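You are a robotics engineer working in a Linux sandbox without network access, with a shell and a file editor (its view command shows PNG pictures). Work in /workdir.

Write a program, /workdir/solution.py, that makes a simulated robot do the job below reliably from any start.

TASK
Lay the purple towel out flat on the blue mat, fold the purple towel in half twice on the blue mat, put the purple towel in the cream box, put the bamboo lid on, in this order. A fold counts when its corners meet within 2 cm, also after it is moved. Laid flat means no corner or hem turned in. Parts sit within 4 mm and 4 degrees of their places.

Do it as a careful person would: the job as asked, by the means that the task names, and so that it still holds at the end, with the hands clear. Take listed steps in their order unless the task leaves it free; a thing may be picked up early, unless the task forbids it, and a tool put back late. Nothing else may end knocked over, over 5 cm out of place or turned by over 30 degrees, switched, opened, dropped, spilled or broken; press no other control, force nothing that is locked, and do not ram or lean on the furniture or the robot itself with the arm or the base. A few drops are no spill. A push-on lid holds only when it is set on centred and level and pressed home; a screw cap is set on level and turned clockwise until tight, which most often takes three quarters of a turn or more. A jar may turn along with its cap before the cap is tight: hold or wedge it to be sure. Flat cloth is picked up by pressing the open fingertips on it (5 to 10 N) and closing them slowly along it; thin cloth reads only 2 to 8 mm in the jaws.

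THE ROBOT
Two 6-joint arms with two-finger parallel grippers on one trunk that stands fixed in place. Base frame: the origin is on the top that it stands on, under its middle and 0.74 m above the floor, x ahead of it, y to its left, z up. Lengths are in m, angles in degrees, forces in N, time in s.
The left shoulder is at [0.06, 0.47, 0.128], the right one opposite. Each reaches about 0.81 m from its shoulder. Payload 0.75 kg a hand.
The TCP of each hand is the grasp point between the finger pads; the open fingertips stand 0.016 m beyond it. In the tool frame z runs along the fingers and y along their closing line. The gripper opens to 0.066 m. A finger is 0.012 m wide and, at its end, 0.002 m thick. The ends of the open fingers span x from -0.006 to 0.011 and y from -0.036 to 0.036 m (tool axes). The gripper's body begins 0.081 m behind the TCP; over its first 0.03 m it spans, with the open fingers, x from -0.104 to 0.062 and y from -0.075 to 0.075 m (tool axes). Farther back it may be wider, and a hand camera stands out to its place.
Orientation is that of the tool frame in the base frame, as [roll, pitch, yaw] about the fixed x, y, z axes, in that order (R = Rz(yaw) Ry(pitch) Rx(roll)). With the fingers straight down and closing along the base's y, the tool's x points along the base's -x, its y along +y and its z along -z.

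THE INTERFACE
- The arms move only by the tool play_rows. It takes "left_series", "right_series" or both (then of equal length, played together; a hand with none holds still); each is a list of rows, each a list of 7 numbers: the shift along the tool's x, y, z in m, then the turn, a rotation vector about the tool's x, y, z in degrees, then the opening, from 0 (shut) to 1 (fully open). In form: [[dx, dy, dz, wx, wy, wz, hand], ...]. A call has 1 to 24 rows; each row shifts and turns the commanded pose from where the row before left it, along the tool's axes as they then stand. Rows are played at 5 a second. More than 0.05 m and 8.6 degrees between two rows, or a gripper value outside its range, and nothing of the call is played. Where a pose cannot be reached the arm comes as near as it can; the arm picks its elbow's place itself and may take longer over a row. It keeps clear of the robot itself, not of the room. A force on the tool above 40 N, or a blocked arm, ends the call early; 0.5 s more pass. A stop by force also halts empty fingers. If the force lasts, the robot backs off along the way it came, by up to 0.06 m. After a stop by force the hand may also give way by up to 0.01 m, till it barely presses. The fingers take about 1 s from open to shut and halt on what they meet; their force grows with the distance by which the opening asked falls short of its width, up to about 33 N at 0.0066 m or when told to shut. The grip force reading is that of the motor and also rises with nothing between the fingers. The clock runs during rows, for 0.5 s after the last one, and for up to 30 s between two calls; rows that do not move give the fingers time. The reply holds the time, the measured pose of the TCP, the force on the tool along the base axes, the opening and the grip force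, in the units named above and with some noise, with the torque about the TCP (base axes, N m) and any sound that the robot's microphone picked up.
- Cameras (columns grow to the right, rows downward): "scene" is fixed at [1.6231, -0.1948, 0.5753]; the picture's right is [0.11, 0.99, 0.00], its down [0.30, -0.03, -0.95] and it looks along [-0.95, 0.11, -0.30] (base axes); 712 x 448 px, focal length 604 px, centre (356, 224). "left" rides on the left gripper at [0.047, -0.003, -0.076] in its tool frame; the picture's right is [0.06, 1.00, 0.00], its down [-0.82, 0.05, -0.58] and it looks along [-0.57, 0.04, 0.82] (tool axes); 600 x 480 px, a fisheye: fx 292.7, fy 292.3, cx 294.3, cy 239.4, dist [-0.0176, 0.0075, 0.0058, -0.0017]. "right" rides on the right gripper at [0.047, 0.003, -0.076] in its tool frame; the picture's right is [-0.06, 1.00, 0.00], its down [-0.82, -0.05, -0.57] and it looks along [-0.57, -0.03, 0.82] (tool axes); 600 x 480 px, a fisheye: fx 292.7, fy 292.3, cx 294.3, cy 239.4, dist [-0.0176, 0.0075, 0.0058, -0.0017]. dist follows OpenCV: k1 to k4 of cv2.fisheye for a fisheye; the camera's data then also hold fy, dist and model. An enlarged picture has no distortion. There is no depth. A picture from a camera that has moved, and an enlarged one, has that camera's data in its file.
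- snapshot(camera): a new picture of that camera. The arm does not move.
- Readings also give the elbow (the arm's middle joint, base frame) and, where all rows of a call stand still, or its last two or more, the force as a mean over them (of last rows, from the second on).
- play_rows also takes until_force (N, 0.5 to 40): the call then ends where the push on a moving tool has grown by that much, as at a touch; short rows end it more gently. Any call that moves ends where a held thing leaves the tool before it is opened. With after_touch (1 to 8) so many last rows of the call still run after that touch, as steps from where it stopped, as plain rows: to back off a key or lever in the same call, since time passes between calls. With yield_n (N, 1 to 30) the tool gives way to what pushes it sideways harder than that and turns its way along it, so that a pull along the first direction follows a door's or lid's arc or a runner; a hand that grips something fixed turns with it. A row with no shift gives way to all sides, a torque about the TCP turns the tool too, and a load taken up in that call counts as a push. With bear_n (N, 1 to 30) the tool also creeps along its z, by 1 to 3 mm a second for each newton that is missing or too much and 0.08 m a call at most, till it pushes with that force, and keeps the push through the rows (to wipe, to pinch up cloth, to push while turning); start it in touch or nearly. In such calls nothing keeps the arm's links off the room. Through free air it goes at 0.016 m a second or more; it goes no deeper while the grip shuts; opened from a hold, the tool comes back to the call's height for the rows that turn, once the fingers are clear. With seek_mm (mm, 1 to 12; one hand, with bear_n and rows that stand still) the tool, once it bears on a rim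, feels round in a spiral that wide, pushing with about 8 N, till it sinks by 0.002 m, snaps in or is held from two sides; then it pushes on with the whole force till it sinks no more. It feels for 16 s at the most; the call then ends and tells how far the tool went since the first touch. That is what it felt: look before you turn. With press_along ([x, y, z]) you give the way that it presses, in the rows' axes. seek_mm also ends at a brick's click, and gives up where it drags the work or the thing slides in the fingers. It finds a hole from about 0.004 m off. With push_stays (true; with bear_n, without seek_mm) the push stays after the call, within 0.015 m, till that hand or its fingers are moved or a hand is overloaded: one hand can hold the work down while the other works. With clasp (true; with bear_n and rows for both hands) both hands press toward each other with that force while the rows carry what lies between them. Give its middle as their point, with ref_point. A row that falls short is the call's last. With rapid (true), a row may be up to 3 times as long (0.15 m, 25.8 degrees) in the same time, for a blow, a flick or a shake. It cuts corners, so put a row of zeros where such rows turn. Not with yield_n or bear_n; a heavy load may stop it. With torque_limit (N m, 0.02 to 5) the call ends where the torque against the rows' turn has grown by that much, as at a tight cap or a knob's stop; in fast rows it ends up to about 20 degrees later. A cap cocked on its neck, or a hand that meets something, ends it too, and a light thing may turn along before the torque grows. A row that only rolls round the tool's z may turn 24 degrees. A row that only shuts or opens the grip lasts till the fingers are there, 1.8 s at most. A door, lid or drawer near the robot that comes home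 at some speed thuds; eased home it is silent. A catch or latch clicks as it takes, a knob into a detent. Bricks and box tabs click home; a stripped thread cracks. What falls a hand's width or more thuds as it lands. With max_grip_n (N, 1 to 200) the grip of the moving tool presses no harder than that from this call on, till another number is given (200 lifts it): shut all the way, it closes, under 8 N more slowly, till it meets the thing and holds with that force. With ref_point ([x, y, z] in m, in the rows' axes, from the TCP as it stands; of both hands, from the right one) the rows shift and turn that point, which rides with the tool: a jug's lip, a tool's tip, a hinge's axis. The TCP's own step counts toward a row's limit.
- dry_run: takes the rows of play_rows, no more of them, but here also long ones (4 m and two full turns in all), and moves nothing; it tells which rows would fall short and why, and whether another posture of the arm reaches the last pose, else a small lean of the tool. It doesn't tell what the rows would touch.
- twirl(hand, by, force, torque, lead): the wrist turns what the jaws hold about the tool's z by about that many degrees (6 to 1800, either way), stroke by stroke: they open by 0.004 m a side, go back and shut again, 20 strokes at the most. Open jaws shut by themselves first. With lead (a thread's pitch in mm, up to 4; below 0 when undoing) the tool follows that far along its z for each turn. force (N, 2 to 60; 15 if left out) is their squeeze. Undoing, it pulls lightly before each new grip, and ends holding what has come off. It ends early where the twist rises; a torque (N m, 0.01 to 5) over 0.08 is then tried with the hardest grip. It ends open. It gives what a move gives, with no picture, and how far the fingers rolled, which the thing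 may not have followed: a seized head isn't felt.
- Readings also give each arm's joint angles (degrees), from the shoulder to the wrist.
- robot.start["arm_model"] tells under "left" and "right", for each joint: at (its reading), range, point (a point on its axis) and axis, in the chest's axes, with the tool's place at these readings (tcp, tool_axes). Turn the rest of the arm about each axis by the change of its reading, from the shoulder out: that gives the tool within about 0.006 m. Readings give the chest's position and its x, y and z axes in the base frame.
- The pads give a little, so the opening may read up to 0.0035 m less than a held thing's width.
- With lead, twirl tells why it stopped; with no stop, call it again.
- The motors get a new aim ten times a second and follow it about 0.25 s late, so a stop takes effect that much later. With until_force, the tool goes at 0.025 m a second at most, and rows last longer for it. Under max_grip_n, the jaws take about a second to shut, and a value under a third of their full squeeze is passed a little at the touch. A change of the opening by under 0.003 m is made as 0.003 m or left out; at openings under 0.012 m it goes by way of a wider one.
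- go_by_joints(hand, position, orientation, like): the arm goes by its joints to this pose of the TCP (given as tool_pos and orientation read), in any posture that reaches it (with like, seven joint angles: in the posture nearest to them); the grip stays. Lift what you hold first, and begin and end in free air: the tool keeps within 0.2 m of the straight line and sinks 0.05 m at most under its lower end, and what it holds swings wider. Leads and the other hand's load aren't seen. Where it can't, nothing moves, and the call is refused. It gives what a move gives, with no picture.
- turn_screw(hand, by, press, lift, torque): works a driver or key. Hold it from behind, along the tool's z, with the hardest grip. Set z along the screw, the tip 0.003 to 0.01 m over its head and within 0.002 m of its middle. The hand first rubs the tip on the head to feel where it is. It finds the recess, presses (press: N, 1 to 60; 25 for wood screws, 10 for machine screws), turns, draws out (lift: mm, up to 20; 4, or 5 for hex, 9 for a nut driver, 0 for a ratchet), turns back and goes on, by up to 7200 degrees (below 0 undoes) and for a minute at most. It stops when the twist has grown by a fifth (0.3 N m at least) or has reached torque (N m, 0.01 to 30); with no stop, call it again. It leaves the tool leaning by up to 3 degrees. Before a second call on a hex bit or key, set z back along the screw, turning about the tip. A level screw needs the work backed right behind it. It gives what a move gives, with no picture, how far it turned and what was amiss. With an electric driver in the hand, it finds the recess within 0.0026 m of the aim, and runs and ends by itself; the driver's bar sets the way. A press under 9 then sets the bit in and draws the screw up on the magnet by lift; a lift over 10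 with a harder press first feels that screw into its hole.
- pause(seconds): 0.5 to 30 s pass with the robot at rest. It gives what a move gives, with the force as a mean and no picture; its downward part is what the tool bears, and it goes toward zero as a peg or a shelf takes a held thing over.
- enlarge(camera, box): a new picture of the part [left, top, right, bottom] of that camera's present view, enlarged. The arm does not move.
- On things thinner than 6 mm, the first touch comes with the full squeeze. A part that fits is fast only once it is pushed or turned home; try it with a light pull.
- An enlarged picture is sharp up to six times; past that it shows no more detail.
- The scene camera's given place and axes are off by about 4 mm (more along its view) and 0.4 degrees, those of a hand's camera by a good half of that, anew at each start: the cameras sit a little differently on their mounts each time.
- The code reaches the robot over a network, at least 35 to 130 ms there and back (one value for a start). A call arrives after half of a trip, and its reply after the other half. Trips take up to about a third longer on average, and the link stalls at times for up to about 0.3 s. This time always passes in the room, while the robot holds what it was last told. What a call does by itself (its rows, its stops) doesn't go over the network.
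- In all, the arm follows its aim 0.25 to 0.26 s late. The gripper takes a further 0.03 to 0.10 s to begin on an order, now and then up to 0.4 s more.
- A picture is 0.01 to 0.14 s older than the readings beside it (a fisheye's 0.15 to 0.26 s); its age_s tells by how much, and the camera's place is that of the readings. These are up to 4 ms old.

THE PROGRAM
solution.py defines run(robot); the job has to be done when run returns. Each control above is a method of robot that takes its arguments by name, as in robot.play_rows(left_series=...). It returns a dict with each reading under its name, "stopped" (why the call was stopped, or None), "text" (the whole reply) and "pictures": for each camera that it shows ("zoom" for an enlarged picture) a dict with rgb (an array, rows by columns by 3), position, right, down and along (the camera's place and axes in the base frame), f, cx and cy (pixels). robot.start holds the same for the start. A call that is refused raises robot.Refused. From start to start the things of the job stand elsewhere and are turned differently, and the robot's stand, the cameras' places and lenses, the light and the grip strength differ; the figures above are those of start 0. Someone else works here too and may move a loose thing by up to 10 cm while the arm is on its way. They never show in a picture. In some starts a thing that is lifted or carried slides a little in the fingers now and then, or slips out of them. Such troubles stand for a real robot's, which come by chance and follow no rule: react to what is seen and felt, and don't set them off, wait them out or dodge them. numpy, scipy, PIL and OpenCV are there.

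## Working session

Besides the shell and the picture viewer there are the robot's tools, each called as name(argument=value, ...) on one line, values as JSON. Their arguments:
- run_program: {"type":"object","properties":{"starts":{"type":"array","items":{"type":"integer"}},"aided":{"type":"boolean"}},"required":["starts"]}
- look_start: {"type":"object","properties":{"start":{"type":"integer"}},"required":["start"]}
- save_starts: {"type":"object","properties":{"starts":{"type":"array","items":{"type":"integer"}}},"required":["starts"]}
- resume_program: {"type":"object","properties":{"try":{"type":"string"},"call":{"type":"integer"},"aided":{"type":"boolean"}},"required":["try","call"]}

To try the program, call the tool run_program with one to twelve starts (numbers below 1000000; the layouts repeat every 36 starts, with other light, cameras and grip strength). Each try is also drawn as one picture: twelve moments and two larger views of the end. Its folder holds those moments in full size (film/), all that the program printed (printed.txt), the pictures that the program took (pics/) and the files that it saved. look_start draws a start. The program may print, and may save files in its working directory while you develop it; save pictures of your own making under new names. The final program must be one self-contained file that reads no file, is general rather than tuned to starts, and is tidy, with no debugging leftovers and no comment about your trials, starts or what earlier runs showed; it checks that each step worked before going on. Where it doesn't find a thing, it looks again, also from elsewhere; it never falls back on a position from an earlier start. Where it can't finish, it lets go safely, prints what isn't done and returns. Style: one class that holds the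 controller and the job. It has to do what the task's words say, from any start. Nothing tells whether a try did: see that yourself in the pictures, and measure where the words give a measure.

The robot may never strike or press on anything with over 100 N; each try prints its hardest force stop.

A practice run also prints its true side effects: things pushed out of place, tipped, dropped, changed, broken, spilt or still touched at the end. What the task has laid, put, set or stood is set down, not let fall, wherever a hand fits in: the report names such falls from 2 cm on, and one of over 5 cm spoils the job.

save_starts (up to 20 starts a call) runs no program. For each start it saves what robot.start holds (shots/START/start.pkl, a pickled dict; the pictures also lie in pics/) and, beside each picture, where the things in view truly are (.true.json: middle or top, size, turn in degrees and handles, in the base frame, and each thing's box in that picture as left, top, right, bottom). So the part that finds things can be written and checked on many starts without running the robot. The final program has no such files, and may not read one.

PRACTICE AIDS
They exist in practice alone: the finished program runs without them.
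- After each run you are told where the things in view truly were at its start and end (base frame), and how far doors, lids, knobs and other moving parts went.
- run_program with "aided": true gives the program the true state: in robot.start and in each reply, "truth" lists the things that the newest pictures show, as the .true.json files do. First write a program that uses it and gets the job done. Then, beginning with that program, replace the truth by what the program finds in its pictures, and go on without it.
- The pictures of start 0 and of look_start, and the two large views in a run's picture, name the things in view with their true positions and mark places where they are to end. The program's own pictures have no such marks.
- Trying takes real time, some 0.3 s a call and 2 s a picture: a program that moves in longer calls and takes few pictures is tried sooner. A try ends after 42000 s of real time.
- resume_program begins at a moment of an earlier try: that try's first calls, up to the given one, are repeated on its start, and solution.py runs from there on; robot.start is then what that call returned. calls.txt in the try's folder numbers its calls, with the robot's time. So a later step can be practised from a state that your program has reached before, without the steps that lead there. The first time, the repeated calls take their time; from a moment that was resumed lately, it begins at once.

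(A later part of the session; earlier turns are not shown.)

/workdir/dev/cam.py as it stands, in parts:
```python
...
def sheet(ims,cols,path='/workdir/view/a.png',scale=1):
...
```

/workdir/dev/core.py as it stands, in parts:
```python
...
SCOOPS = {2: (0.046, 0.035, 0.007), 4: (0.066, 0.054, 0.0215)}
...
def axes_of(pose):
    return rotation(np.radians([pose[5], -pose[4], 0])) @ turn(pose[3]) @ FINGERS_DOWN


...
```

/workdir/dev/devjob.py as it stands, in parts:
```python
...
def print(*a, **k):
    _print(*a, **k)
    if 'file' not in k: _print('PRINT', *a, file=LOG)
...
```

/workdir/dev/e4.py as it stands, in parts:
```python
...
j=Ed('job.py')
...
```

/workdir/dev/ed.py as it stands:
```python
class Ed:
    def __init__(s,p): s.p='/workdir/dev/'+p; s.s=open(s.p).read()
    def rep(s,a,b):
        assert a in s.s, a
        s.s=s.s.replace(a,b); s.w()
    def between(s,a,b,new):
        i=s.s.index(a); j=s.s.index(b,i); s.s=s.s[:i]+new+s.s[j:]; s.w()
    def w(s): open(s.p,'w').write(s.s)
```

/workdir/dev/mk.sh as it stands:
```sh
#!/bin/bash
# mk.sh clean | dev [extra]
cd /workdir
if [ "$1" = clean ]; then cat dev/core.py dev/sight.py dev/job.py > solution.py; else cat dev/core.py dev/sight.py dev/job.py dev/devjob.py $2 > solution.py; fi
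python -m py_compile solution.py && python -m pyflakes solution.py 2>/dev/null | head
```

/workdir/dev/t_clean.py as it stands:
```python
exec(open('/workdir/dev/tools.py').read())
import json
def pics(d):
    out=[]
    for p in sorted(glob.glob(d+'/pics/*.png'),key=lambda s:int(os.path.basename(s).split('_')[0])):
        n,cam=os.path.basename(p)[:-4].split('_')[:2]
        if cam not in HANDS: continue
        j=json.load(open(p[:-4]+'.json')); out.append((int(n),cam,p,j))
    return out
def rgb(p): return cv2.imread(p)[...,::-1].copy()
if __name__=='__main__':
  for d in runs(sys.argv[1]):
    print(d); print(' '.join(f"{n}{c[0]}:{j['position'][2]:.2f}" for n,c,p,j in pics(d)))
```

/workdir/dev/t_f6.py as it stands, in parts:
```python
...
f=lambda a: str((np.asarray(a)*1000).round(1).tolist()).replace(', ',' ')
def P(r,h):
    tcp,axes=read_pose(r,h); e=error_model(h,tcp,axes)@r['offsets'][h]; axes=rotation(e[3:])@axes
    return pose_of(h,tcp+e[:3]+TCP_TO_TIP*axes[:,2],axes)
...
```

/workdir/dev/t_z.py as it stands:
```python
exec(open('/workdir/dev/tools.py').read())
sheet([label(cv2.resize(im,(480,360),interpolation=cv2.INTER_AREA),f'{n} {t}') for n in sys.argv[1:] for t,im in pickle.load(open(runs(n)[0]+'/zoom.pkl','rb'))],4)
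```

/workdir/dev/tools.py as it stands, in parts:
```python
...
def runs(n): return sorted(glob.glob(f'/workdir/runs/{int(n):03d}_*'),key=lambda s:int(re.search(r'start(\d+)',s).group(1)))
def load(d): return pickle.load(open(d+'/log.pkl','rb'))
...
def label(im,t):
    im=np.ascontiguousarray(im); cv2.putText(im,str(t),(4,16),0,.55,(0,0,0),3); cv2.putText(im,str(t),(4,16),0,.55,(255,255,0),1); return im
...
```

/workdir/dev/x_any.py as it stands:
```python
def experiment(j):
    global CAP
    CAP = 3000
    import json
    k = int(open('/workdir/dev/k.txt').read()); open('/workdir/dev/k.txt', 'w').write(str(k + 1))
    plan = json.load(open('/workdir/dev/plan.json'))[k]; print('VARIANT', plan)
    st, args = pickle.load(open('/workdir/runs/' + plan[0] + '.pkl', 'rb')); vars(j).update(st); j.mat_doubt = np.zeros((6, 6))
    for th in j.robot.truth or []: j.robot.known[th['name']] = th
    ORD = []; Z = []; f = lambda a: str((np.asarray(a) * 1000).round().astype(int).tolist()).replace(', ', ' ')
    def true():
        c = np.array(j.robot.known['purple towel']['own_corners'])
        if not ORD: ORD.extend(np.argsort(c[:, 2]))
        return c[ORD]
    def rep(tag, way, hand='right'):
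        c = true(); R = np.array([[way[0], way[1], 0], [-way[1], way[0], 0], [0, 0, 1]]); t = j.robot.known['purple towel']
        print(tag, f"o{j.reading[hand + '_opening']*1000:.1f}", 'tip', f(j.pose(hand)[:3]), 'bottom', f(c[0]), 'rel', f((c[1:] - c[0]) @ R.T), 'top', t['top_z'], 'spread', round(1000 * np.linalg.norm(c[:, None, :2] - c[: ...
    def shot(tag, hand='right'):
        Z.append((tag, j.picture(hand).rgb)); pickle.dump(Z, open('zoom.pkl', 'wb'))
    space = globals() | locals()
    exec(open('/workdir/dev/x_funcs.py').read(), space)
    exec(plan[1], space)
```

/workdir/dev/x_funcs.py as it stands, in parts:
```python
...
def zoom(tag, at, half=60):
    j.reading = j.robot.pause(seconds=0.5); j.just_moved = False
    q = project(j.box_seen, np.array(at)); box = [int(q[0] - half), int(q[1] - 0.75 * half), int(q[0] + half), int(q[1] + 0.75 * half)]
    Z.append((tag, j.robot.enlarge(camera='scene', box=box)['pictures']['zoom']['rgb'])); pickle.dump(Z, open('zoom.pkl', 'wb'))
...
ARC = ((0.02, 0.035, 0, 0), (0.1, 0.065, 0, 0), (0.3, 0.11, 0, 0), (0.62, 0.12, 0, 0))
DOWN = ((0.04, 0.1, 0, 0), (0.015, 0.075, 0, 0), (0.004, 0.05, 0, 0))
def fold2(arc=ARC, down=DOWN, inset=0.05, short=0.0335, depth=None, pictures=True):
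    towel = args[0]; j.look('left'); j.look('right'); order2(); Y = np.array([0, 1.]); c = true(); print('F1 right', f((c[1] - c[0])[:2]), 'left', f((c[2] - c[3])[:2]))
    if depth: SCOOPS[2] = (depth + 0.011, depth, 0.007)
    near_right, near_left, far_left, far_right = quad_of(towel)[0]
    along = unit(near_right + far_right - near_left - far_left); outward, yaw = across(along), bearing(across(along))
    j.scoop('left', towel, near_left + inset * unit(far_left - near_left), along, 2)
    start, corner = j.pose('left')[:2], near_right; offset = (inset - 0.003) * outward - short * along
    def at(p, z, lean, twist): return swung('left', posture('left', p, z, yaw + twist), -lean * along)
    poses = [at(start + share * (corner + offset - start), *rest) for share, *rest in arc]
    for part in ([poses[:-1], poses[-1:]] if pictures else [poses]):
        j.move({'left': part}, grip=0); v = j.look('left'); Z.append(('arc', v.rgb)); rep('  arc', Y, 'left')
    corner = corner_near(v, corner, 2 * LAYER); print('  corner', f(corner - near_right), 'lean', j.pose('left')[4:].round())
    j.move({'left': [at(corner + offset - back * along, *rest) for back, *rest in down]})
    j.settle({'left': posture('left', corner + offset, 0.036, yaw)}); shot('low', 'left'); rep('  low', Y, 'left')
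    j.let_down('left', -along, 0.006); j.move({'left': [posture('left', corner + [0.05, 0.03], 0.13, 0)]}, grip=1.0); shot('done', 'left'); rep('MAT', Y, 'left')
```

```bash
cd /workdir/dev; python t_z.py 102 103 104 105
```

```text
(no output)
```

View /workdir/view/a.png

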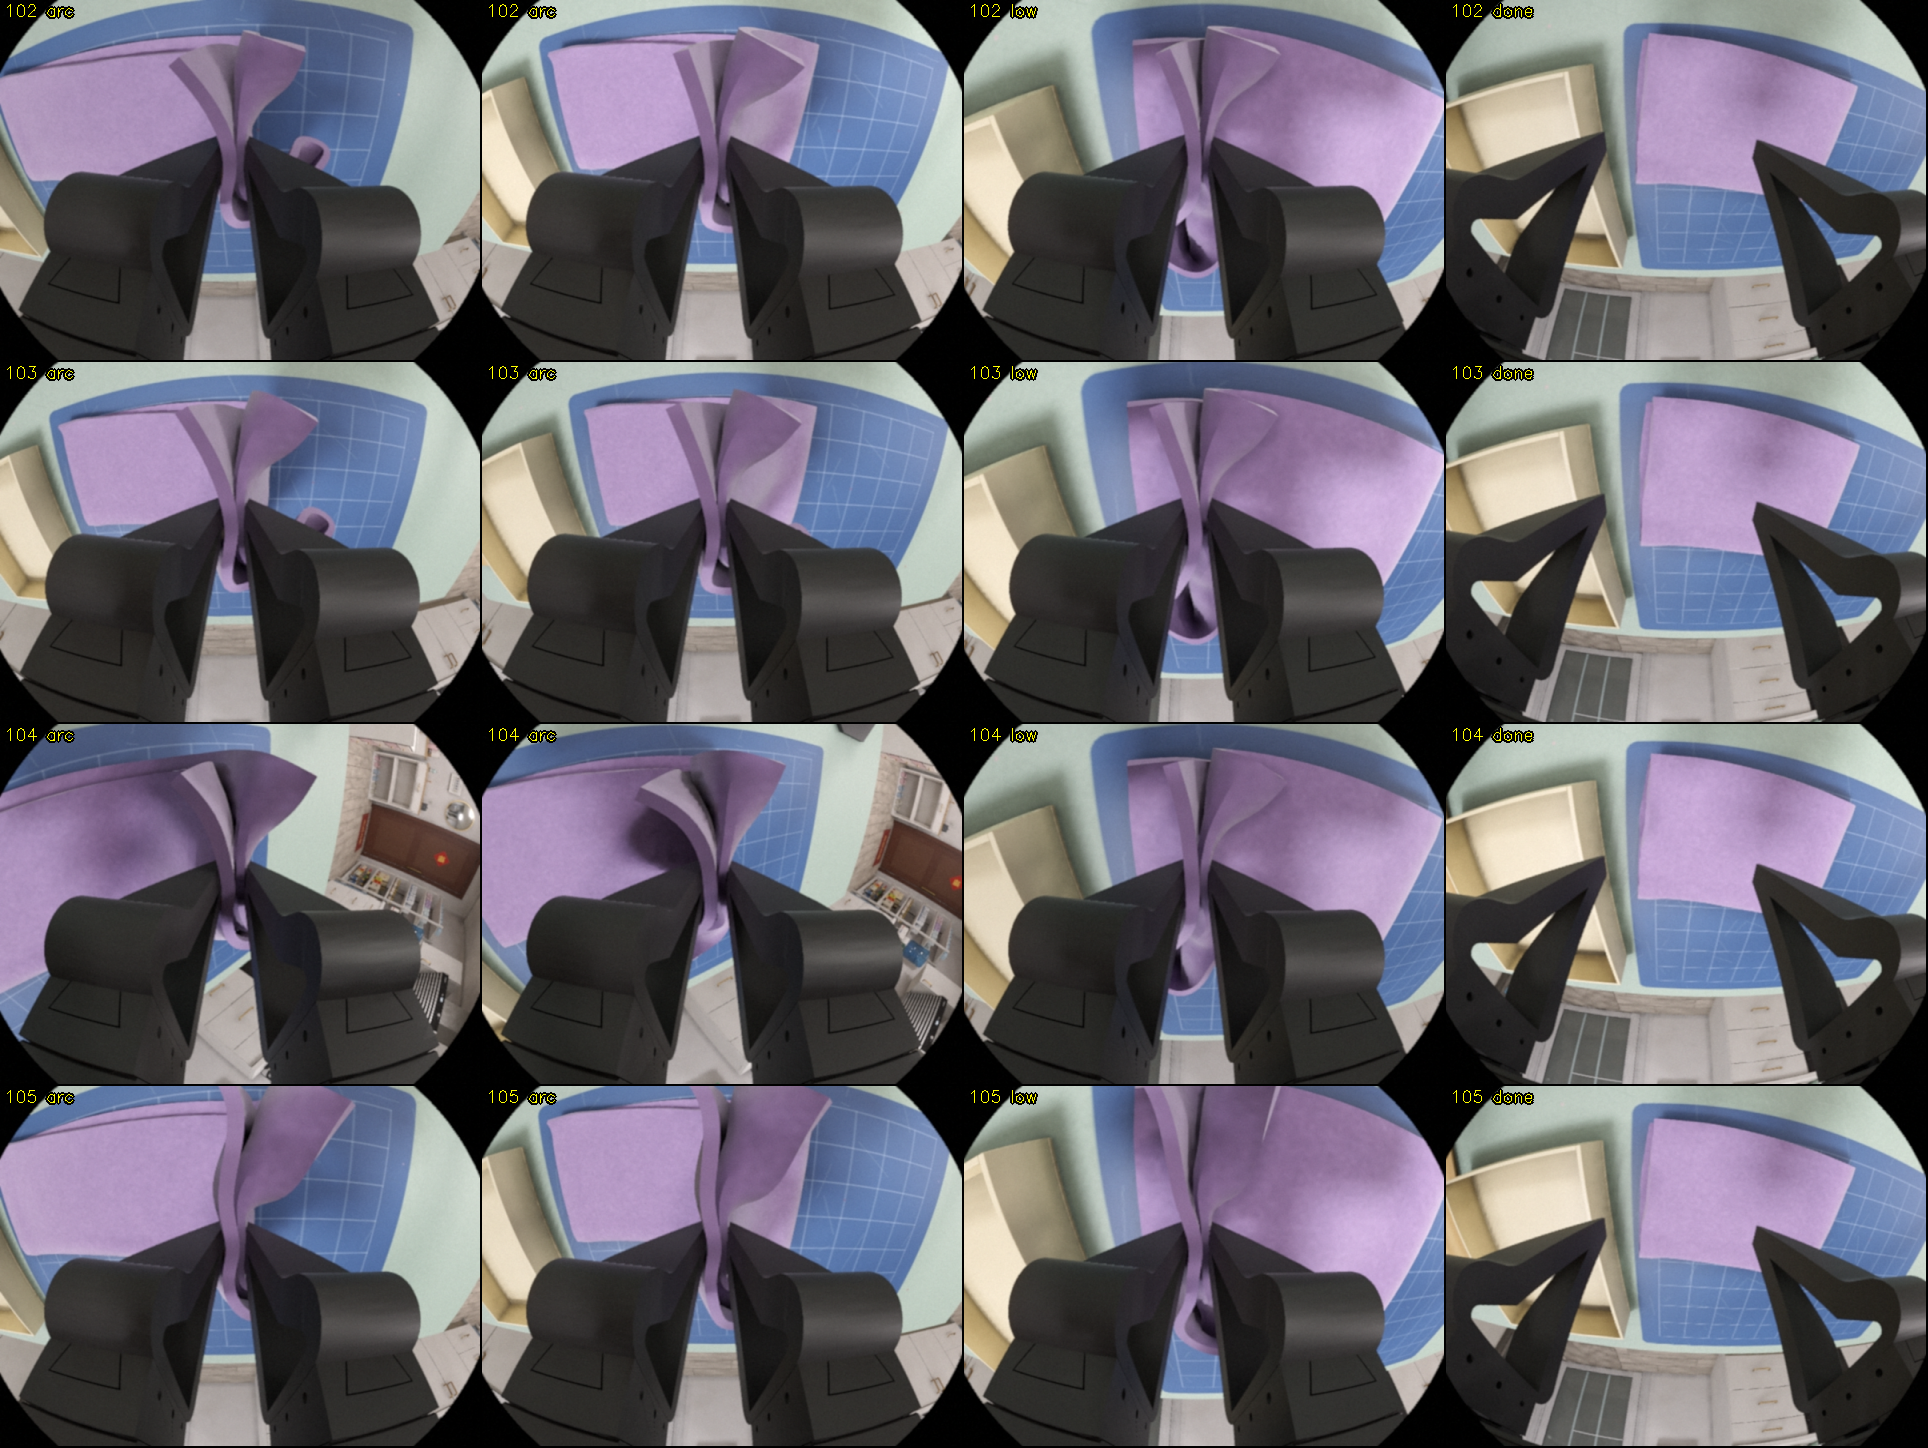

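```bash
cd /workdir/dev; cat > plan.json <<'E'
[["098_start117/s113","fold2(pictures=False)"],
 ["098_start124/s128","fold2(pictures=False)"]]
E
echo 0 > k.txt; ./mk.sh dev dev/x_any.py; sed -n 113,130p ../runs/098_start117/calls.txt | tr '\n' ';'; echo; sed -n 113,135p ../runs/102_start117/calls.txt | tr '\n' ';'
```

```text
113 146.1 s snapshot;114 149.3 s play_rows;115 150.3 s pause;116 150.4 s snapshot;117 151.4 s play_rows;118 152.2 s play_rows;119 153.6 s play_rows;120 161.6 s play_rows;121 164.6 s play_rows;122 165.7 s pause;123 165.8 s snapshot;124 167.6 s play_rows;125 168.4 s play_rows;126 169.2 s play_rows;127 170.0 s play_rows;128 172.6 s play_rows;129 174.2 s play_rows;130 175.8 s play_rows;
113 146.1 s snapshot;114 146.2 s snapshot;115 146.4 s snapshot;116 149.3 s play_rows;117 150.4 s pause;118 150.5 s snapshot;119 151.7 s play_rows;120 152.5 s play_rows;121 153.9 s play_rows;122 161.9 s play_rows;123 164.3 s play_rows;124 165.4 s pause;125 165.5 s snapshot;126 166.8 s play_rows;127 167.9 s pause;128 167.9 s snapshot;129 169.7 s play_rows;130 170.5 s play_rows;131 171.3 s play_rows;132 172.4 s pause;133 172.5 s snapshot;134 175.1 s play_rows;135 176.5 s play_rows;
```

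resume_program(try="098_start117", call=113, aided=true)

```text
start 117: the program ran to its end; ended at 176 s after 21 calls; force stops 0; side effects: none; picture: runs/106_start117/film.png
truly, at the start (base frame, m): purple towel middle [0.408, 0.499, 0.025], its own corners [[0.399, 0.426, 0.002], [0.513, 0.526, 0.011], [0.297, 0.574, 0.003], [0.434, 0.417, 0.045]], 23% lying open; blue mat top [0.385, 0.155, 0.0], turned 90.0 degrees; cream box top [0.367, -0.194, 0.005], turned 93.0 degrees; cream box middle [0.367, -0.194, 0.028], turned 93.0 degrees; bamboo lid middle [0.325, -0.425, 0.017], turned 90.0 degrees
truly, at the end (base frame, m): purple towel middle [0.297, 0.043, 0.012], its own corners [[0.218, -0.047, 0.009], [0.219, -0.052, 0.015], [0.215, -0.046, 0.024], [0.222, -0.04, 0.003]], 27% lying open; blue mat top [0.385, 0.155, 0.0], turned 90.0 degrees; cream box top [0.367, -0.194, 0.005], turned 93.0 degrees; cream box middle [0.367, -0.194, 0.028], turned 93.0 degrees; bamboo lid middle [0.325, -0.425, 0.017], turned 90.0 degrees
VARIANT ['098_start117/s113', 'fold2(pictures=False)']
F1 right [0 -6] left [4 -10]
  arc o6.1 tip [284 106 115] bottom [222 -40 4] rel [[-7 -1 17] [144 -10 139] [180 -20 127]] top 0.143 spread 188
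  corner [-2 2] lean [-1.  1.]
  low o6.1 tip [277 -21 37] bottom [222 -40 4] rel [[-7 0 16] [13 -3 60] [50 -9 47]] top 0.065 spread 58
MAT o66.1 tip [275 -24 129] bottom [222 -40 3] rel [[-7 4 6] [-12 3 12] [-6 7 21]] top 0.03 spread 12
```

resume_program(try="098_start124", call=128, aided=true)

```text
start 124: the program ran to its end; ended at 195 s after 21 calls; force stops 0; side effects: none; picture: runs/107_start124/film.png
truly, at the start (base frame, m): purple towel middle [0.318, 0.486, 0.02], its own corners [[0.312, 0.407, 0.003], [0.441, 0.487, 0.009], [0.239, 0.565, 0.003], [0.274, 0.401, 0.003]], 32% lying open; blue mat top [0.385, 0.155, 0.0], turned 90.0 degrees; cream box top [0.332, -0.167, 0.005], turned 106.0 degrees; cream box middle [0.332, -0.167, 0.028], turned 106.0 degrees; bamboo lid middle [0.332, -0.438, 0.017], turned 92.0 degrees
truly, at the end (base frame, m): purple towel middle [0.291, 0.058, 0.013], its own corners [[0.225, -0.044, 0.01], [0.221, -0.045, 0.015], [0.233, -0.03, 0.024], [0.224, -0.035, 0.004]], 27% lying open; blue mat top [0.385, 0.155, 0.0], turned 90.0 degrees; cream box top [0.334, -0.185, 0.005], turned 104.0 degrees; cream box middle [0.334, -0.185, 0.028], turned 104.0 degrees; bamboo lid middle [0.332, -0.438, 0.017], turned 92.0 degrees
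VARIANT ['098_start124/s128', 'fold2(pictures=False)']
F1 right [2 -10] left [-1 -11]
  arc o4.1 tip [277 118 116] bottom [225 -35 5] rel [[-9 -2 10] [151 -5 139] [167 -19 127]] top 0.144 spread 177
  corner [-4 1] lean [-1.  1.]
  low o4.1 tip [272 -11 37] bottom [225 -35 5] rel [[-9 -2 9] [17 -1 60] [33 -14 51]] top 0.065 spread 44
MAT o65.6 tip [272 -19 120] bottom [224 -35 4] rel [[-9 -1 6] [-10 3 11] [5 -9 20]] top 0.051 spread 19
```

```bash
cd /workdir; python - <<'E'
exec(open('/workdir/dev/t_clean.py').read().split("if __name__")[0])
ims=[]
for n,real in ((106,'098_start117/pics/142_left'),(107,'098_start124/pics/161_left')):
    ims.append(label(cv2.resize(rgb('runs/'+real+'.png'),(480,360),interpolation=cv2.INTER_AREA),'real'))
    ims+=[label(cv2.resize(im,(480,360),interpolation=cv2.INTER_AREA),f'{n} {t}') for t,im in pickle.load(open(runs(n)[0]+'/zoom.pkl','rb'))]
sheet(ims,4)
E
```

```text
(no output)
```

View /workdir/view/a.png

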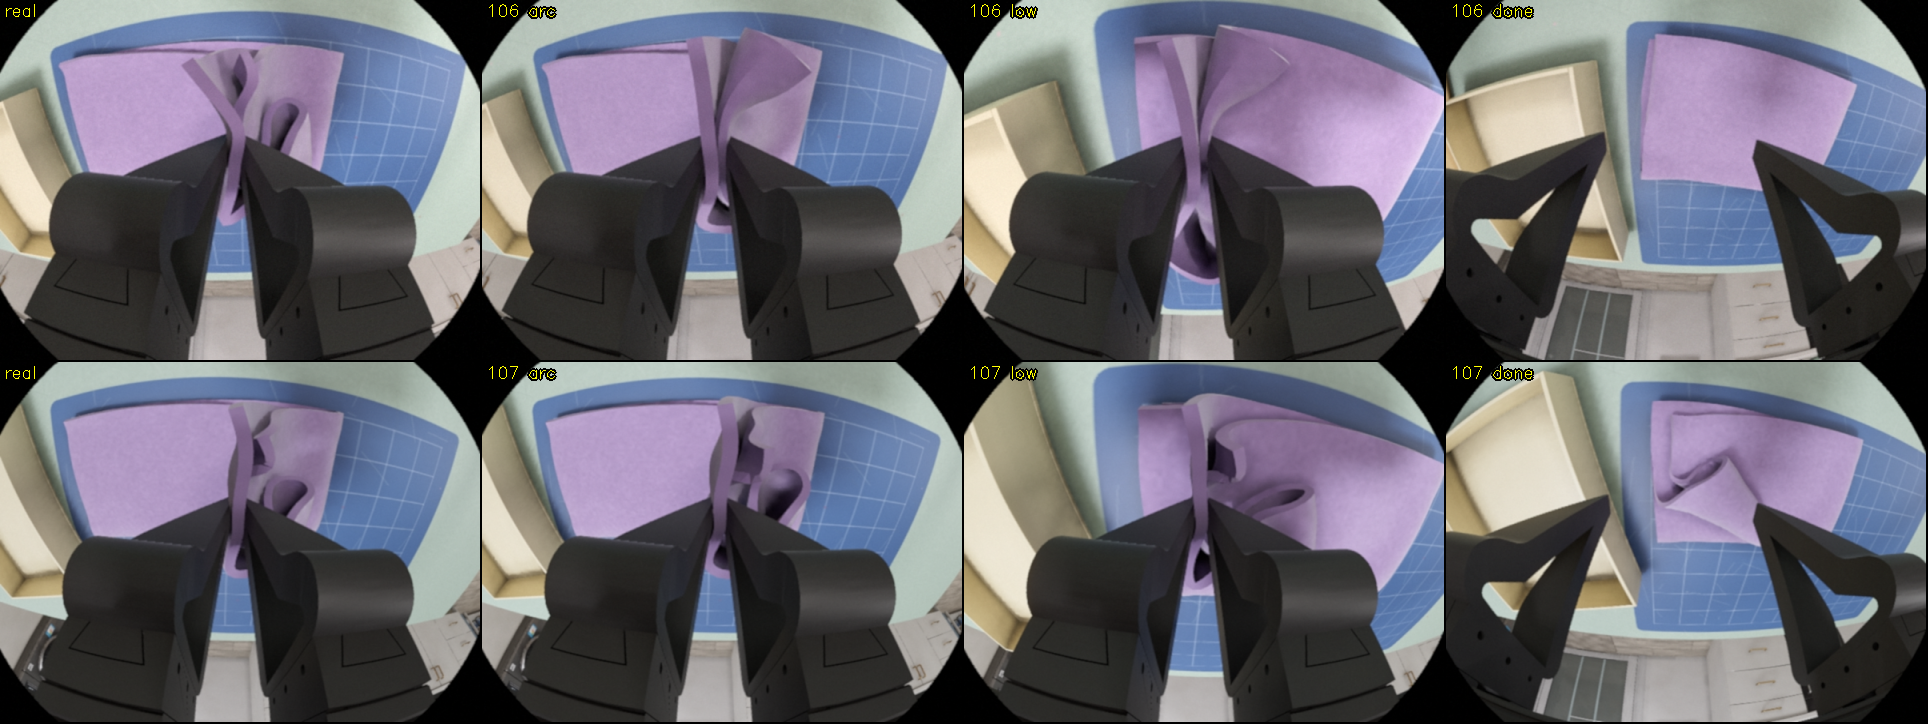

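```bash
cd /workdir/dev; cat > t_f7.py <<'E'
exec(open('/workdir/dev/t_f6.py').read().split("for n in sys.argv")[0])
def tips(r,h):
    p=P(r,h); ax=axes_of(p); o=r[h+'_opening']; a,b=p[:3]+ax[:,1]*o/2,p[:3]-ax[:,1]*o/2
    return (a,b) if a[1]>b[1] else (b,a)
for n in sys.argv[1:]:
  for d in runs(n):
    V,C=load(d)
    for i,(nm,k,r) in enumerate(C[:-1]):
        if nm=='play_rows' and k.get('bear_n')==6 and len(k.get('left_series',[]))==4:
            def tc(i):
                for k in range(i,-1,-1):
                    t=[t for t in (C[k][2].get('truth') or []) if t['name']=='purple towel']
                    if t: return np.array(t[0]['own_corners'])
            c=tc(i-2); o=np.argsort(-c[:,1])[:2]; o=o[np.argsort(c[o,2])]; A=c[o[0]]
            s=f"{n} {d.split('start')[1]} B-A {f((c[o[1]]-A)[:2])}"
            for m in (i-1,i,i+1):
                out,inn=tips(C[m][2],'left'); s+=f" | out {f((out-A*[1,1,0])[1:])} in {f((inn-A*[1,1,0])[1:])} F{C[m][2]['left_contact_force'][2]}"
            e=tc(i+1); s+=f" A {f(e[o[0]]-A)} o {C[i+1][2]['left_opening']*1000:.1f} {C[i+2][2]['left_opening']*1000:.1f} lean {P(C[i][2],'left')[4:].round()}"
            print(s)
E
python t_f7.py 82 93 84 85 92 102 106 107
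```

```text
93 56 B-A [-1.0 -18.0] | out [14.7 -0.5] in [-30.7 6.6] F9.5 | out [14.6 -0.4] in [-30.5 6.6] F7.3 | out [-24.2 1.9] in [-29.6 4.8] F9.2 A [14.0 -28.0 -4.0] o 6.2 4.6 lean [ 1. -9.]
93 57 B-A [1.0 -15.0] | out [7.1 0.3] in [-38.1 7.3] F9.8 | out [7.2 0.3] in [-38.0 7.3] F4.8 | out [-33.3 3.4] in [-38.7 6.3] F8.5 A [18.0 -34.0 21.0] o 6.1 4.3 lean [ 0. -9.]
93 58 B-A [-3.0 -13.0] | out [16.3 0.1] in [-29.0 7.2] F5.1 | out [16.3 -0.5] in [-29.2 6.9] F10.9 | out [-23.6 2.4] in [-28.8 5.3] F7.8 A [24.0 -23.0 16.0] o 6.0 4.2 lean [ 0. -9.]
93 59 B-A [0.0 -9.0] | out [2.1 -0.1] in [-43.0 6.9] F5.3 | out [2.1 -0.2] in [-43.0 6.8] F10.0 | out [-36.9 2.4] in [-42.4 5.3] F7.2 A [25.0 -44.0 21.0] o 6.2 4.3 lean [-1. -9.]
93 59 B-A [-2.0 -5.0] | out [9.1 0.5] in [-36.3 7.6] F3.8 | out [8.8 -0.3] in [-36.6 6.8] F11.0 | out [-33.0 3.3] in [-38.7 6.3] F8.0 A [18.0 -7.0 0.0] o 6.5 4.6 lean [-0. -9.]
84 52 B-A [0.0 -13.0] | out [13.1 -0.2] in [-32.3 6.9] F8.1 | out [13.2 -0.3] in [-32.2 6.8] F8.3 | out [-25.2 1.6] in [-31.6 5.0] F8.7 A [23.0 -27.0 17.0] o 7.2 4.4 lean [ 0. -9.]
85 52 B-A [0.0 -13.0] | out [13.1 0.3] in [-32.3 7.4] F4.2 | out [13.1 -0.0] in [-32.3 7.1] F9.6 | out [-27.1 1.9] in [-33.2 5.2] F9.7 A [23.0 -8.0 4.0] o 7.0 4.9 lean [ 0. -9.]
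92 40 B-A [-3.0 -17.0] | out [8.9 -0.0] in [-36.6 7.0] F8.7 | out [8.9 -0.0] in [-36.6 7.0] F8.5 | out [-30.3 1.6] in [-36.6 5.0] F9.1 A [19.0 -19.0 10.0] o 7.1 4.6 lean [-0. -9.]
102 117 B-A [4.0 -10.0] | out [3.6 0.8] in [-41.7 7.9] F4.2 | out [3.5 0.4] in [-41.8 7.5] F9.7 | out [-34.3 1.4] in [-41.0 5.0] F10.5 A [16.0 0.0 6.0] o 7.6 6.8 lean [-1. -9.]
106 117 B-A [4.0 -10.0] | out [2.8 0.4] in [-42.5 7.6] F6.4 | out [2.6 0.3] in [-42.3 7.4] F7.4 | out [-36.0 2.0] in [-42.0 5.2] F9.5 A [16.0 1.0 0.0] o 6.8 6.1 lean [-0. -9.]
107 124 B-A [-1.0 -11.0] | out [10.6 0.3] in [-34.8 7.2] F4.3 | out [10.2 -0.6] in [-35.1 6.4] F10.2 | out [-28.8 2.4] in [-34.3 5.4] F10.5 A [21.0 -10.0 7.0] o 6.2 4.1 lean [ 0. -9.]
```

```bash
cd /workdir/dev; cat > plan.json <<'E'
[["098_start124/s128","fold2(arc=((0.0,0.04,0,0),(0.06,0.09,0,0),(0.25,0.14,0,0),(0.5,0.158,0,0),(0.7,0.14,0,0)),pictures=False)"],
 ["098_start124/s128","fold2(arc=((0.02,0.035,0,0),(0.1,0.07,15,0),(0.3,0.12,45,0),(0.62,0.125,35,0)),down=((0.04,0.1,15,0),(0.015,0.075,5,0),(0.004,0.05,0,0)),pictures=False)"],
 ["098_start124/s128","fold2(inset=0.066,pictures=False)"]]
E
echo 0 > k.txt; ./mk.sh dev dev/x_any.py; cat > t_z3.py <<'E'
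exec(open('/workdir/dev/tools.py').read())
sheet([label(cv2.resize(im,(480,360),interpolation=cv2.INTER_AREA),f'{n} {t}') for n in sys.argv[1:] for t,im in pickle.load(open(runs(n)[0]+'/zoom.pkl','rb'))],3)
E
```

```text
(no output)
```

resume_program(try="098_start124", call=128, aided=true)

```text
start 124: the program ran to its end; ended at 195 s after 21 calls; force stops 0; side effects: none; picture: runs/108_start124/film.png
truly, at the start (base frame, m): purple towel middle [0.318, 0.486, 0.02], its own corners [[0.312, 0.407, 0.003], [0.441, 0.487, 0.009], [0.239, 0.565, 0.003], [0.274, 0.401, 0.003]], 32% lying open; blue mat top [0.385, 0.155, 0.0], turned 90.0 degrees; cream box top [0.332, -0.167, 0.005], turned 106.0 degrees; cream box middle [0.332, -0.167, 0.028], turned 106.0 degrees; bamboo lid middle [0.332, -0.438, 0.017], turned 92.0 degrees
truly, at the end (base frame, m): purple towel middle [0.291, 0.06, 0.013], its own corners [[0.225, -0.042, 0.009], [0.224, -0.043, 0.015], [0.232, -0.025, 0.02], [0.224, -0.033, 0.003]], 27% lying open; blue mat top [0.385, 0.155, 0.0], turned 90.0 degrees; cream box top [0.334, -0.185, 0.005], turned 104.0 degrees; cream box middle [0.334, -0.185, 0.028], turned 104.0 degrees; bamboo lid middle [0.332, -0.438, 0.017], turned 92.0 degrees
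VARIANT ['098_start124/s128', 'fold2(arc=((0.0,0.04,0,0),(0.06,0.09,0,0),(0.25,0.14,0,0),(0.5,0.158,0,0),(0.7,0.14,0,0)),pictures=False)']
F1 right [2 -10] left [-1 -11]
  arc o4.1 tip [275 93 137] bottom [224 -33 5] rel [[-10 -2 10] [105 -7 151] [121 -13 135]] top 0.16 spread 131
  corner [-5 2] lean [-1.  0.]
  low o4.1 tip [272 -10 37] bottom [224 -33 5] rel [[-10 -2 9] [7 -2 50] [21 -9 36]] top 0.06 spread 32
MAT o65.6 tip [271 -17 121] bottom [224 -33 3] rel [[-9 -1 6] [-10 0 12] [8 -8 17]] top 0.047 spread 20
```

resume_program(try="098_start124", call=128, aided=true)

```text
start 124: the program ran to its end; ended at 197 s after 23 calls; force stops 0; side effects: none; picture: runs/109_start124/film.png
truly, at the start (base frame, m): purple towel middle [0.318, 0.486, 0.02], its own corners [[0.312, 0.407, 0.003], [0.441, 0.487, 0.009], [0.239, 0.565, 0.003], [0.274, 0.401, 0.003]], 32% lying open; blue mat top [0.385, 0.155, 0.0], turned 90.0 degrees; cream box top [0.332, -0.167, 0.005], turned 106.0 degrees; cream box middle [0.332, -0.167, 0.028], turned 106.0 degrees; bamboo lid middle [0.332, -0.438, 0.017], turned 92.0 degrees
truly, at the end (base frame, m): purple towel middle [0.292, 0.057, 0.012], its own corners [[0.225, -0.044, 0.01], [0.22, -0.044, 0.015], [0.23, -0.029, 0.023], [0.224, -0.034, 0.004]], 27% lying open; blue mat top [0.385, 0.155, 0.0], turned 90.0 degrees; cream box top [0.334, -0.185, 0.005], turned 104.0 degrees; cream box middle [0.334, -0.185, 0.028], turned 104.0 degrees; bamboo lid middle [0.332, -0.438, 0.017], turned 92.0 degrees
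VARIANT ['098_start124/s128', 'fold2(arc=((0.02,0.035,0,0),(0.1,0.07,15,0),(0.3,0.12,45,0),(0.62,0.125,35,0)),down=((0.04,0.1,15,0),(0.015,0.075,5,0),(0.004,0.05,0,0)),pictures=False)']
F1 right [2 -10] left [-1 -11]
  arc o4.1 tip [278 118 121] bottom [224 -34 5] rel [[-10 -3 10] [121 -14 122] [156 -19 131]] top 0.138 spread 167
  corner [0 0] lean [-0. 36.]
  low o4.1 tip [277 -9 38] bottom [225 -34 5] rel [[-10 -2 9] [13 -6 57] [26 -21 50]] top 0.062 spread 41
MAT o65.9 tip [277 -20 120] bottom [224 -34 4] rel [[-10 -1 6] [-10 4 11] [5 -6 19]] top 0.036 spread 18
```

resume_program(try="098_start124", call=128, aided=true)

```text
start 124: the program ran to its end; ended at 191 s after 21 calls; force stops 0; side effects: none; picture: runs/110_start124/film.png
truly, at the start (base frame, m): purple towel middle [0.318, 0.486, 0.02], its own corners [[0.312, 0.407, 0.003], [0.441, 0.487, 0.009], [0.239, 0.565, 0.003], [0.274, 0.401, 0.003]], 32% lying open; blue mat top [0.385, 0.155, 0.0], turned 90.0 degrees; cream box top [0.332, -0.167, 0.005], turned 106.0 degrees; cream box middle [0.332, -0.167, 0.028], turned 106.0 degrees; bamboo lid middle [0.332, -0.438, 0.017], turned 92.0 degrees
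truly, at the end (base frame, m): purple towel middle [0.294, 0.056, 0.011], its own corners [[0.226, -0.043, 0.008], [0.223, -0.044, 0.014], [0.229, -0.024, 0.02], [0.225, -0.034, 0.003]], 27% lying open; blue mat top [0.385, 0.155, 0.0], turned 90.0 degrees; cream box top [0.334, -0.185, 0.005], turned 104.0 degrees; cream box middle [0.334, -0.185, 0.028], turned 104.0 degrees; bamboo lid middle [0.332, -0.438, 0.017], turned 92.0 degrees
VARIANT ['098_start124/s128', 'fold2(inset=0.066,pictures=False)']
F1 right [2 -10] left [-1 -11]
  arc o4.1 tip [293 118 115] bottom [225 -34 5] rel [[-9 -2 10] [131 -9 127] [158 -14 112]] top 0.137 spread 167
  corner [-3 2] lean [-1.  0.]
  low o4.1 tip [289 -9 36] bottom [225 -34 5] rel [[-9 -2 9] [4 -5 48] [26 -10 30]] top 0.057 spread 36
MAT o65.9 tip [278 -15 120] bottom [225 -34 3] rel [[-9 -1 5] [-10 2 11] [10 -4 17]] top 0.033 spread 21
```

```bash
cd /workdir/dev; python t_z3.py 108 109 110
```

```text
(no output)
```

View /workdir/view/a.png

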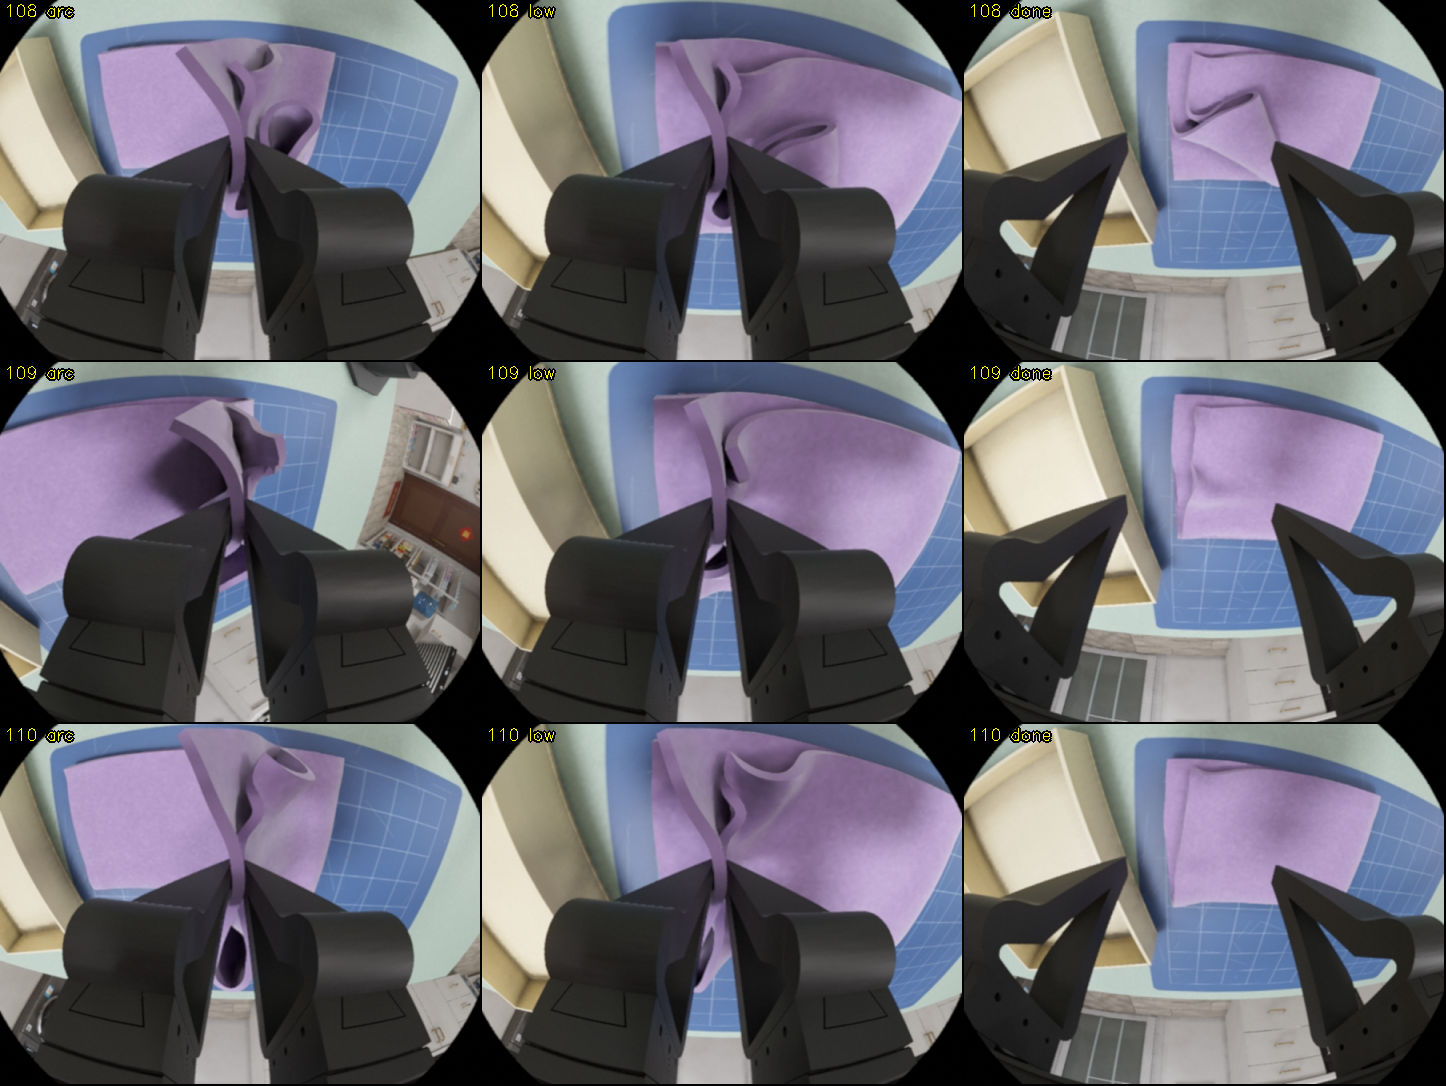

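```bash
cd /workdir/dev; python - <<'E'
exec(open('ed.py').read())
Ed('x_funcs.py').rep("short=0.0335, depth=None, pictures=True):","short=0.0335, scoop=None, pictures=False):")
Ed('x_funcs.py').rep("    if depth: SCOOPS[2] = (depth + 0.011, depth, 0.007)\n","    if scoop: SCOOPS[2] = scoop\n")
Ed('x_funcs.py').rep("along, 2)\n    start, corner = j.pose","along, 2); rep('  scooped', Y, 'left')\n    start, corner = j.pose")
Ed('x_funcs.py').rep("def fold2(arc=ARC, down=DOWN,","TARC, TDOWN = ((0.02,0.035,0,0),(0.1,0.07,15,0),(0.3,0.12,45,0),(0.62,0.125,35,0)), ((0.04,0.1,15,0),(0.015,0.075,5,0),(0.004,0.05,0,0))\ndef fold2(arc=TARC, down=TDOWN,")
E
cat > plan.json <<'E'
[["098_start124/s128","fold2(scoop=(0.046,0.035,0.004))"],
 ["098_start124/s128","fold2(scoop=(0.056,0.045,0.005),short=0.0375)"]]
E
echo 0 > k.txt; ./mk.sh dev dev/x_any.py
```

```text
(no output)
```

resume_program(try="098_start124", call=128, aided=true)

```text
start 124: the program ran to its end; ended at 192 s after 23 calls; force stops 0; side effects: none; picture: runs/111_start124/film.png
truly, at the start (base frame, m): purple towel middle [0.318, 0.486, 0.02], its own corners [[0.312, 0.407, 0.003], [0.441, 0.487, 0.009], [0.239, 0.565, 0.003], [0.274, 0.401, 0.003]], 32% lying open; blue mat top [0.385, 0.155, 0.0], turned 90.0 degrees; cream box top [0.332, -0.167, 0.005], turned 106.0 degrees; cream box middle [0.332, -0.167, 0.028], turned 106.0 degrees; bamboo lid middle [0.332, -0.438, 0.017], turned 92.0 degrees
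truly, at the end (base frame, m): purple towel middle [0.293, 0.057, 0.012], its own corners [[0.225, -0.042, 0.008], [0.224, -0.046, 0.014], [0.232, -0.024, 0.021], [0.224, -0.033, 0.003]], 27% lying open; blue mat top [0.385, 0.155, 0.0], turned 90.0 degrees; cream box top [0.334, -0.185, 0.005], turned 104.0 degrees; cream box middle [0.334, -0.185, 0.028], turned 104.0 degrees; bamboo lid middle [0.332, -0.438, 0.017], turned 92.0 degrees
VARIANT ['098_start124/s128', 'fold2(scoop=(0.046,0.035,0.004))']
F1 right [2 -10] left [-1 -11]
  scooped o4.6 tip [283 326 5] bottom [224 -33 5] rel [[-9 -2 10] [339 -34 32] [349 -25 13]] top 0.037 spread 359
  arc o4.1 tip [279 120 122] bottom [224 -33 5] rel [[-9 -2 10] [118 -23 118] [144 -18 115]] top 0.14 spread 154
  corner [0 0] lean [-1. 35.]
  low o4.1 tip [276 -9 37] bottom [224 -33 5] rel [[-9 -2 9] [7 -8 53] [23 -13 37]] top 0.06 spread 34
MAT o65.9 tip [276 -20 120] bottom [224 -33 3] rel [[-9 -1 5] [-13 0 11] [9 -8 18]] top 0.036 spread 23
```

resume_program(try="098_start124", call=128, aided=true)

```text
start 124: the program ran to its end; ended at 195 s after 21 calls; force stops 0; side effects: none; picture: runs/112_start124/film.png
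truly, at the start (base frame, m): purple towel middle [0.318, 0.486, 0.02], its own corners [[0.312, 0.407, 0.003], [0.441, 0.487, 0.009], [0.239, 0.565, 0.003], [0.274, 0.401, 0.003]], 32% lying open; blue mat top [0.385, 0.155, 0.0], turned 90.0 degrees; cream box top [0.332, -0.167, 0.005], turned 106.0 degrees; cream box middle [0.332, -0.167, 0.028], turned 106.0 degrees; bamboo lid middle [0.332, -0.438, 0.017], turned 92.0 degrees
truly, at the end (base frame, m): purple towel middle [0.293, 0.053, 0.012], its own corners [[0.225, -0.043, 0.008], [0.221, -0.047, 0.014], [0.222, -0.043, 0.024], [0.224, -0.033, 0.003]], 26% lying open; blue mat top [0.385, 0.155, 0.0], turned 90.0 degrees; cream box top [0.334, -0.185, 0.005], turned 104.0 degrees; cream box middle [0.334, -0.185, 0.028], turned 104.0 degrees; bamboo lid middle [0.332, -0.438, 0.017], turned 92.0 degrees
VARIANT ['098_start124/s128', 'fold2(scoop=(0.056,0.045,0.005),short=0.0375)']
F1 right [2 -10] left [-1 -11]
  scooped o7.8 tip [282 317 2] bottom [224 -33 5] rel [[-9 -3 10] [373 -14 23] [382 -28 -2]] top 0.032 spread 392
  arc o6.5 tip [278 116 121] bottom [224 -33 5] rel [[-9 -3 10] [112 -15 128] [162 -15 138]] top 0.146 spread 171
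  corner [0 0] lean [-0. 35.]
  low o6.5 tip [277 -7 37] bottom [224 -33 5] rel [[-10 -3 9] [16 -6 63] [53 -18 43]] top 0.069 spread 65
MAT o65.9 tip [276 -19 119] bottom [224 -33 3] rel [[-10 -1 5] [-14 3 11] [-10 2 21]] top 0.027 spread 14
```

```bash
cd /workdir/dev; python t_z3.py 111 112; python t_f7.py 111 112
```

```text
111 124 B-A [-1.0 -11.0] | out [9.1 0.6] in [-36.6 4.7] F10.1 | out [9.1 0.5] in [-36.6 4.6] F7.4 | out [-30.6 3.5] in [-34.6 5.7] F8.0 A [21.0 -43.0 15.0] o 4.6 4.1 lean [ 0. -5.]
112 124 B-A [-1.0 -11.0] | out [9.7 -0.3] in [-46.0 5.0] F5.6 | out [9.5 -0.8] in [-46.1 4.7] F10.2 | out [-38.8 0.4] in [-45.6 4.0] F11.0 A [24.0 -10.0 0.0] o 7.8 6.5 lean [-0. -6.]
```

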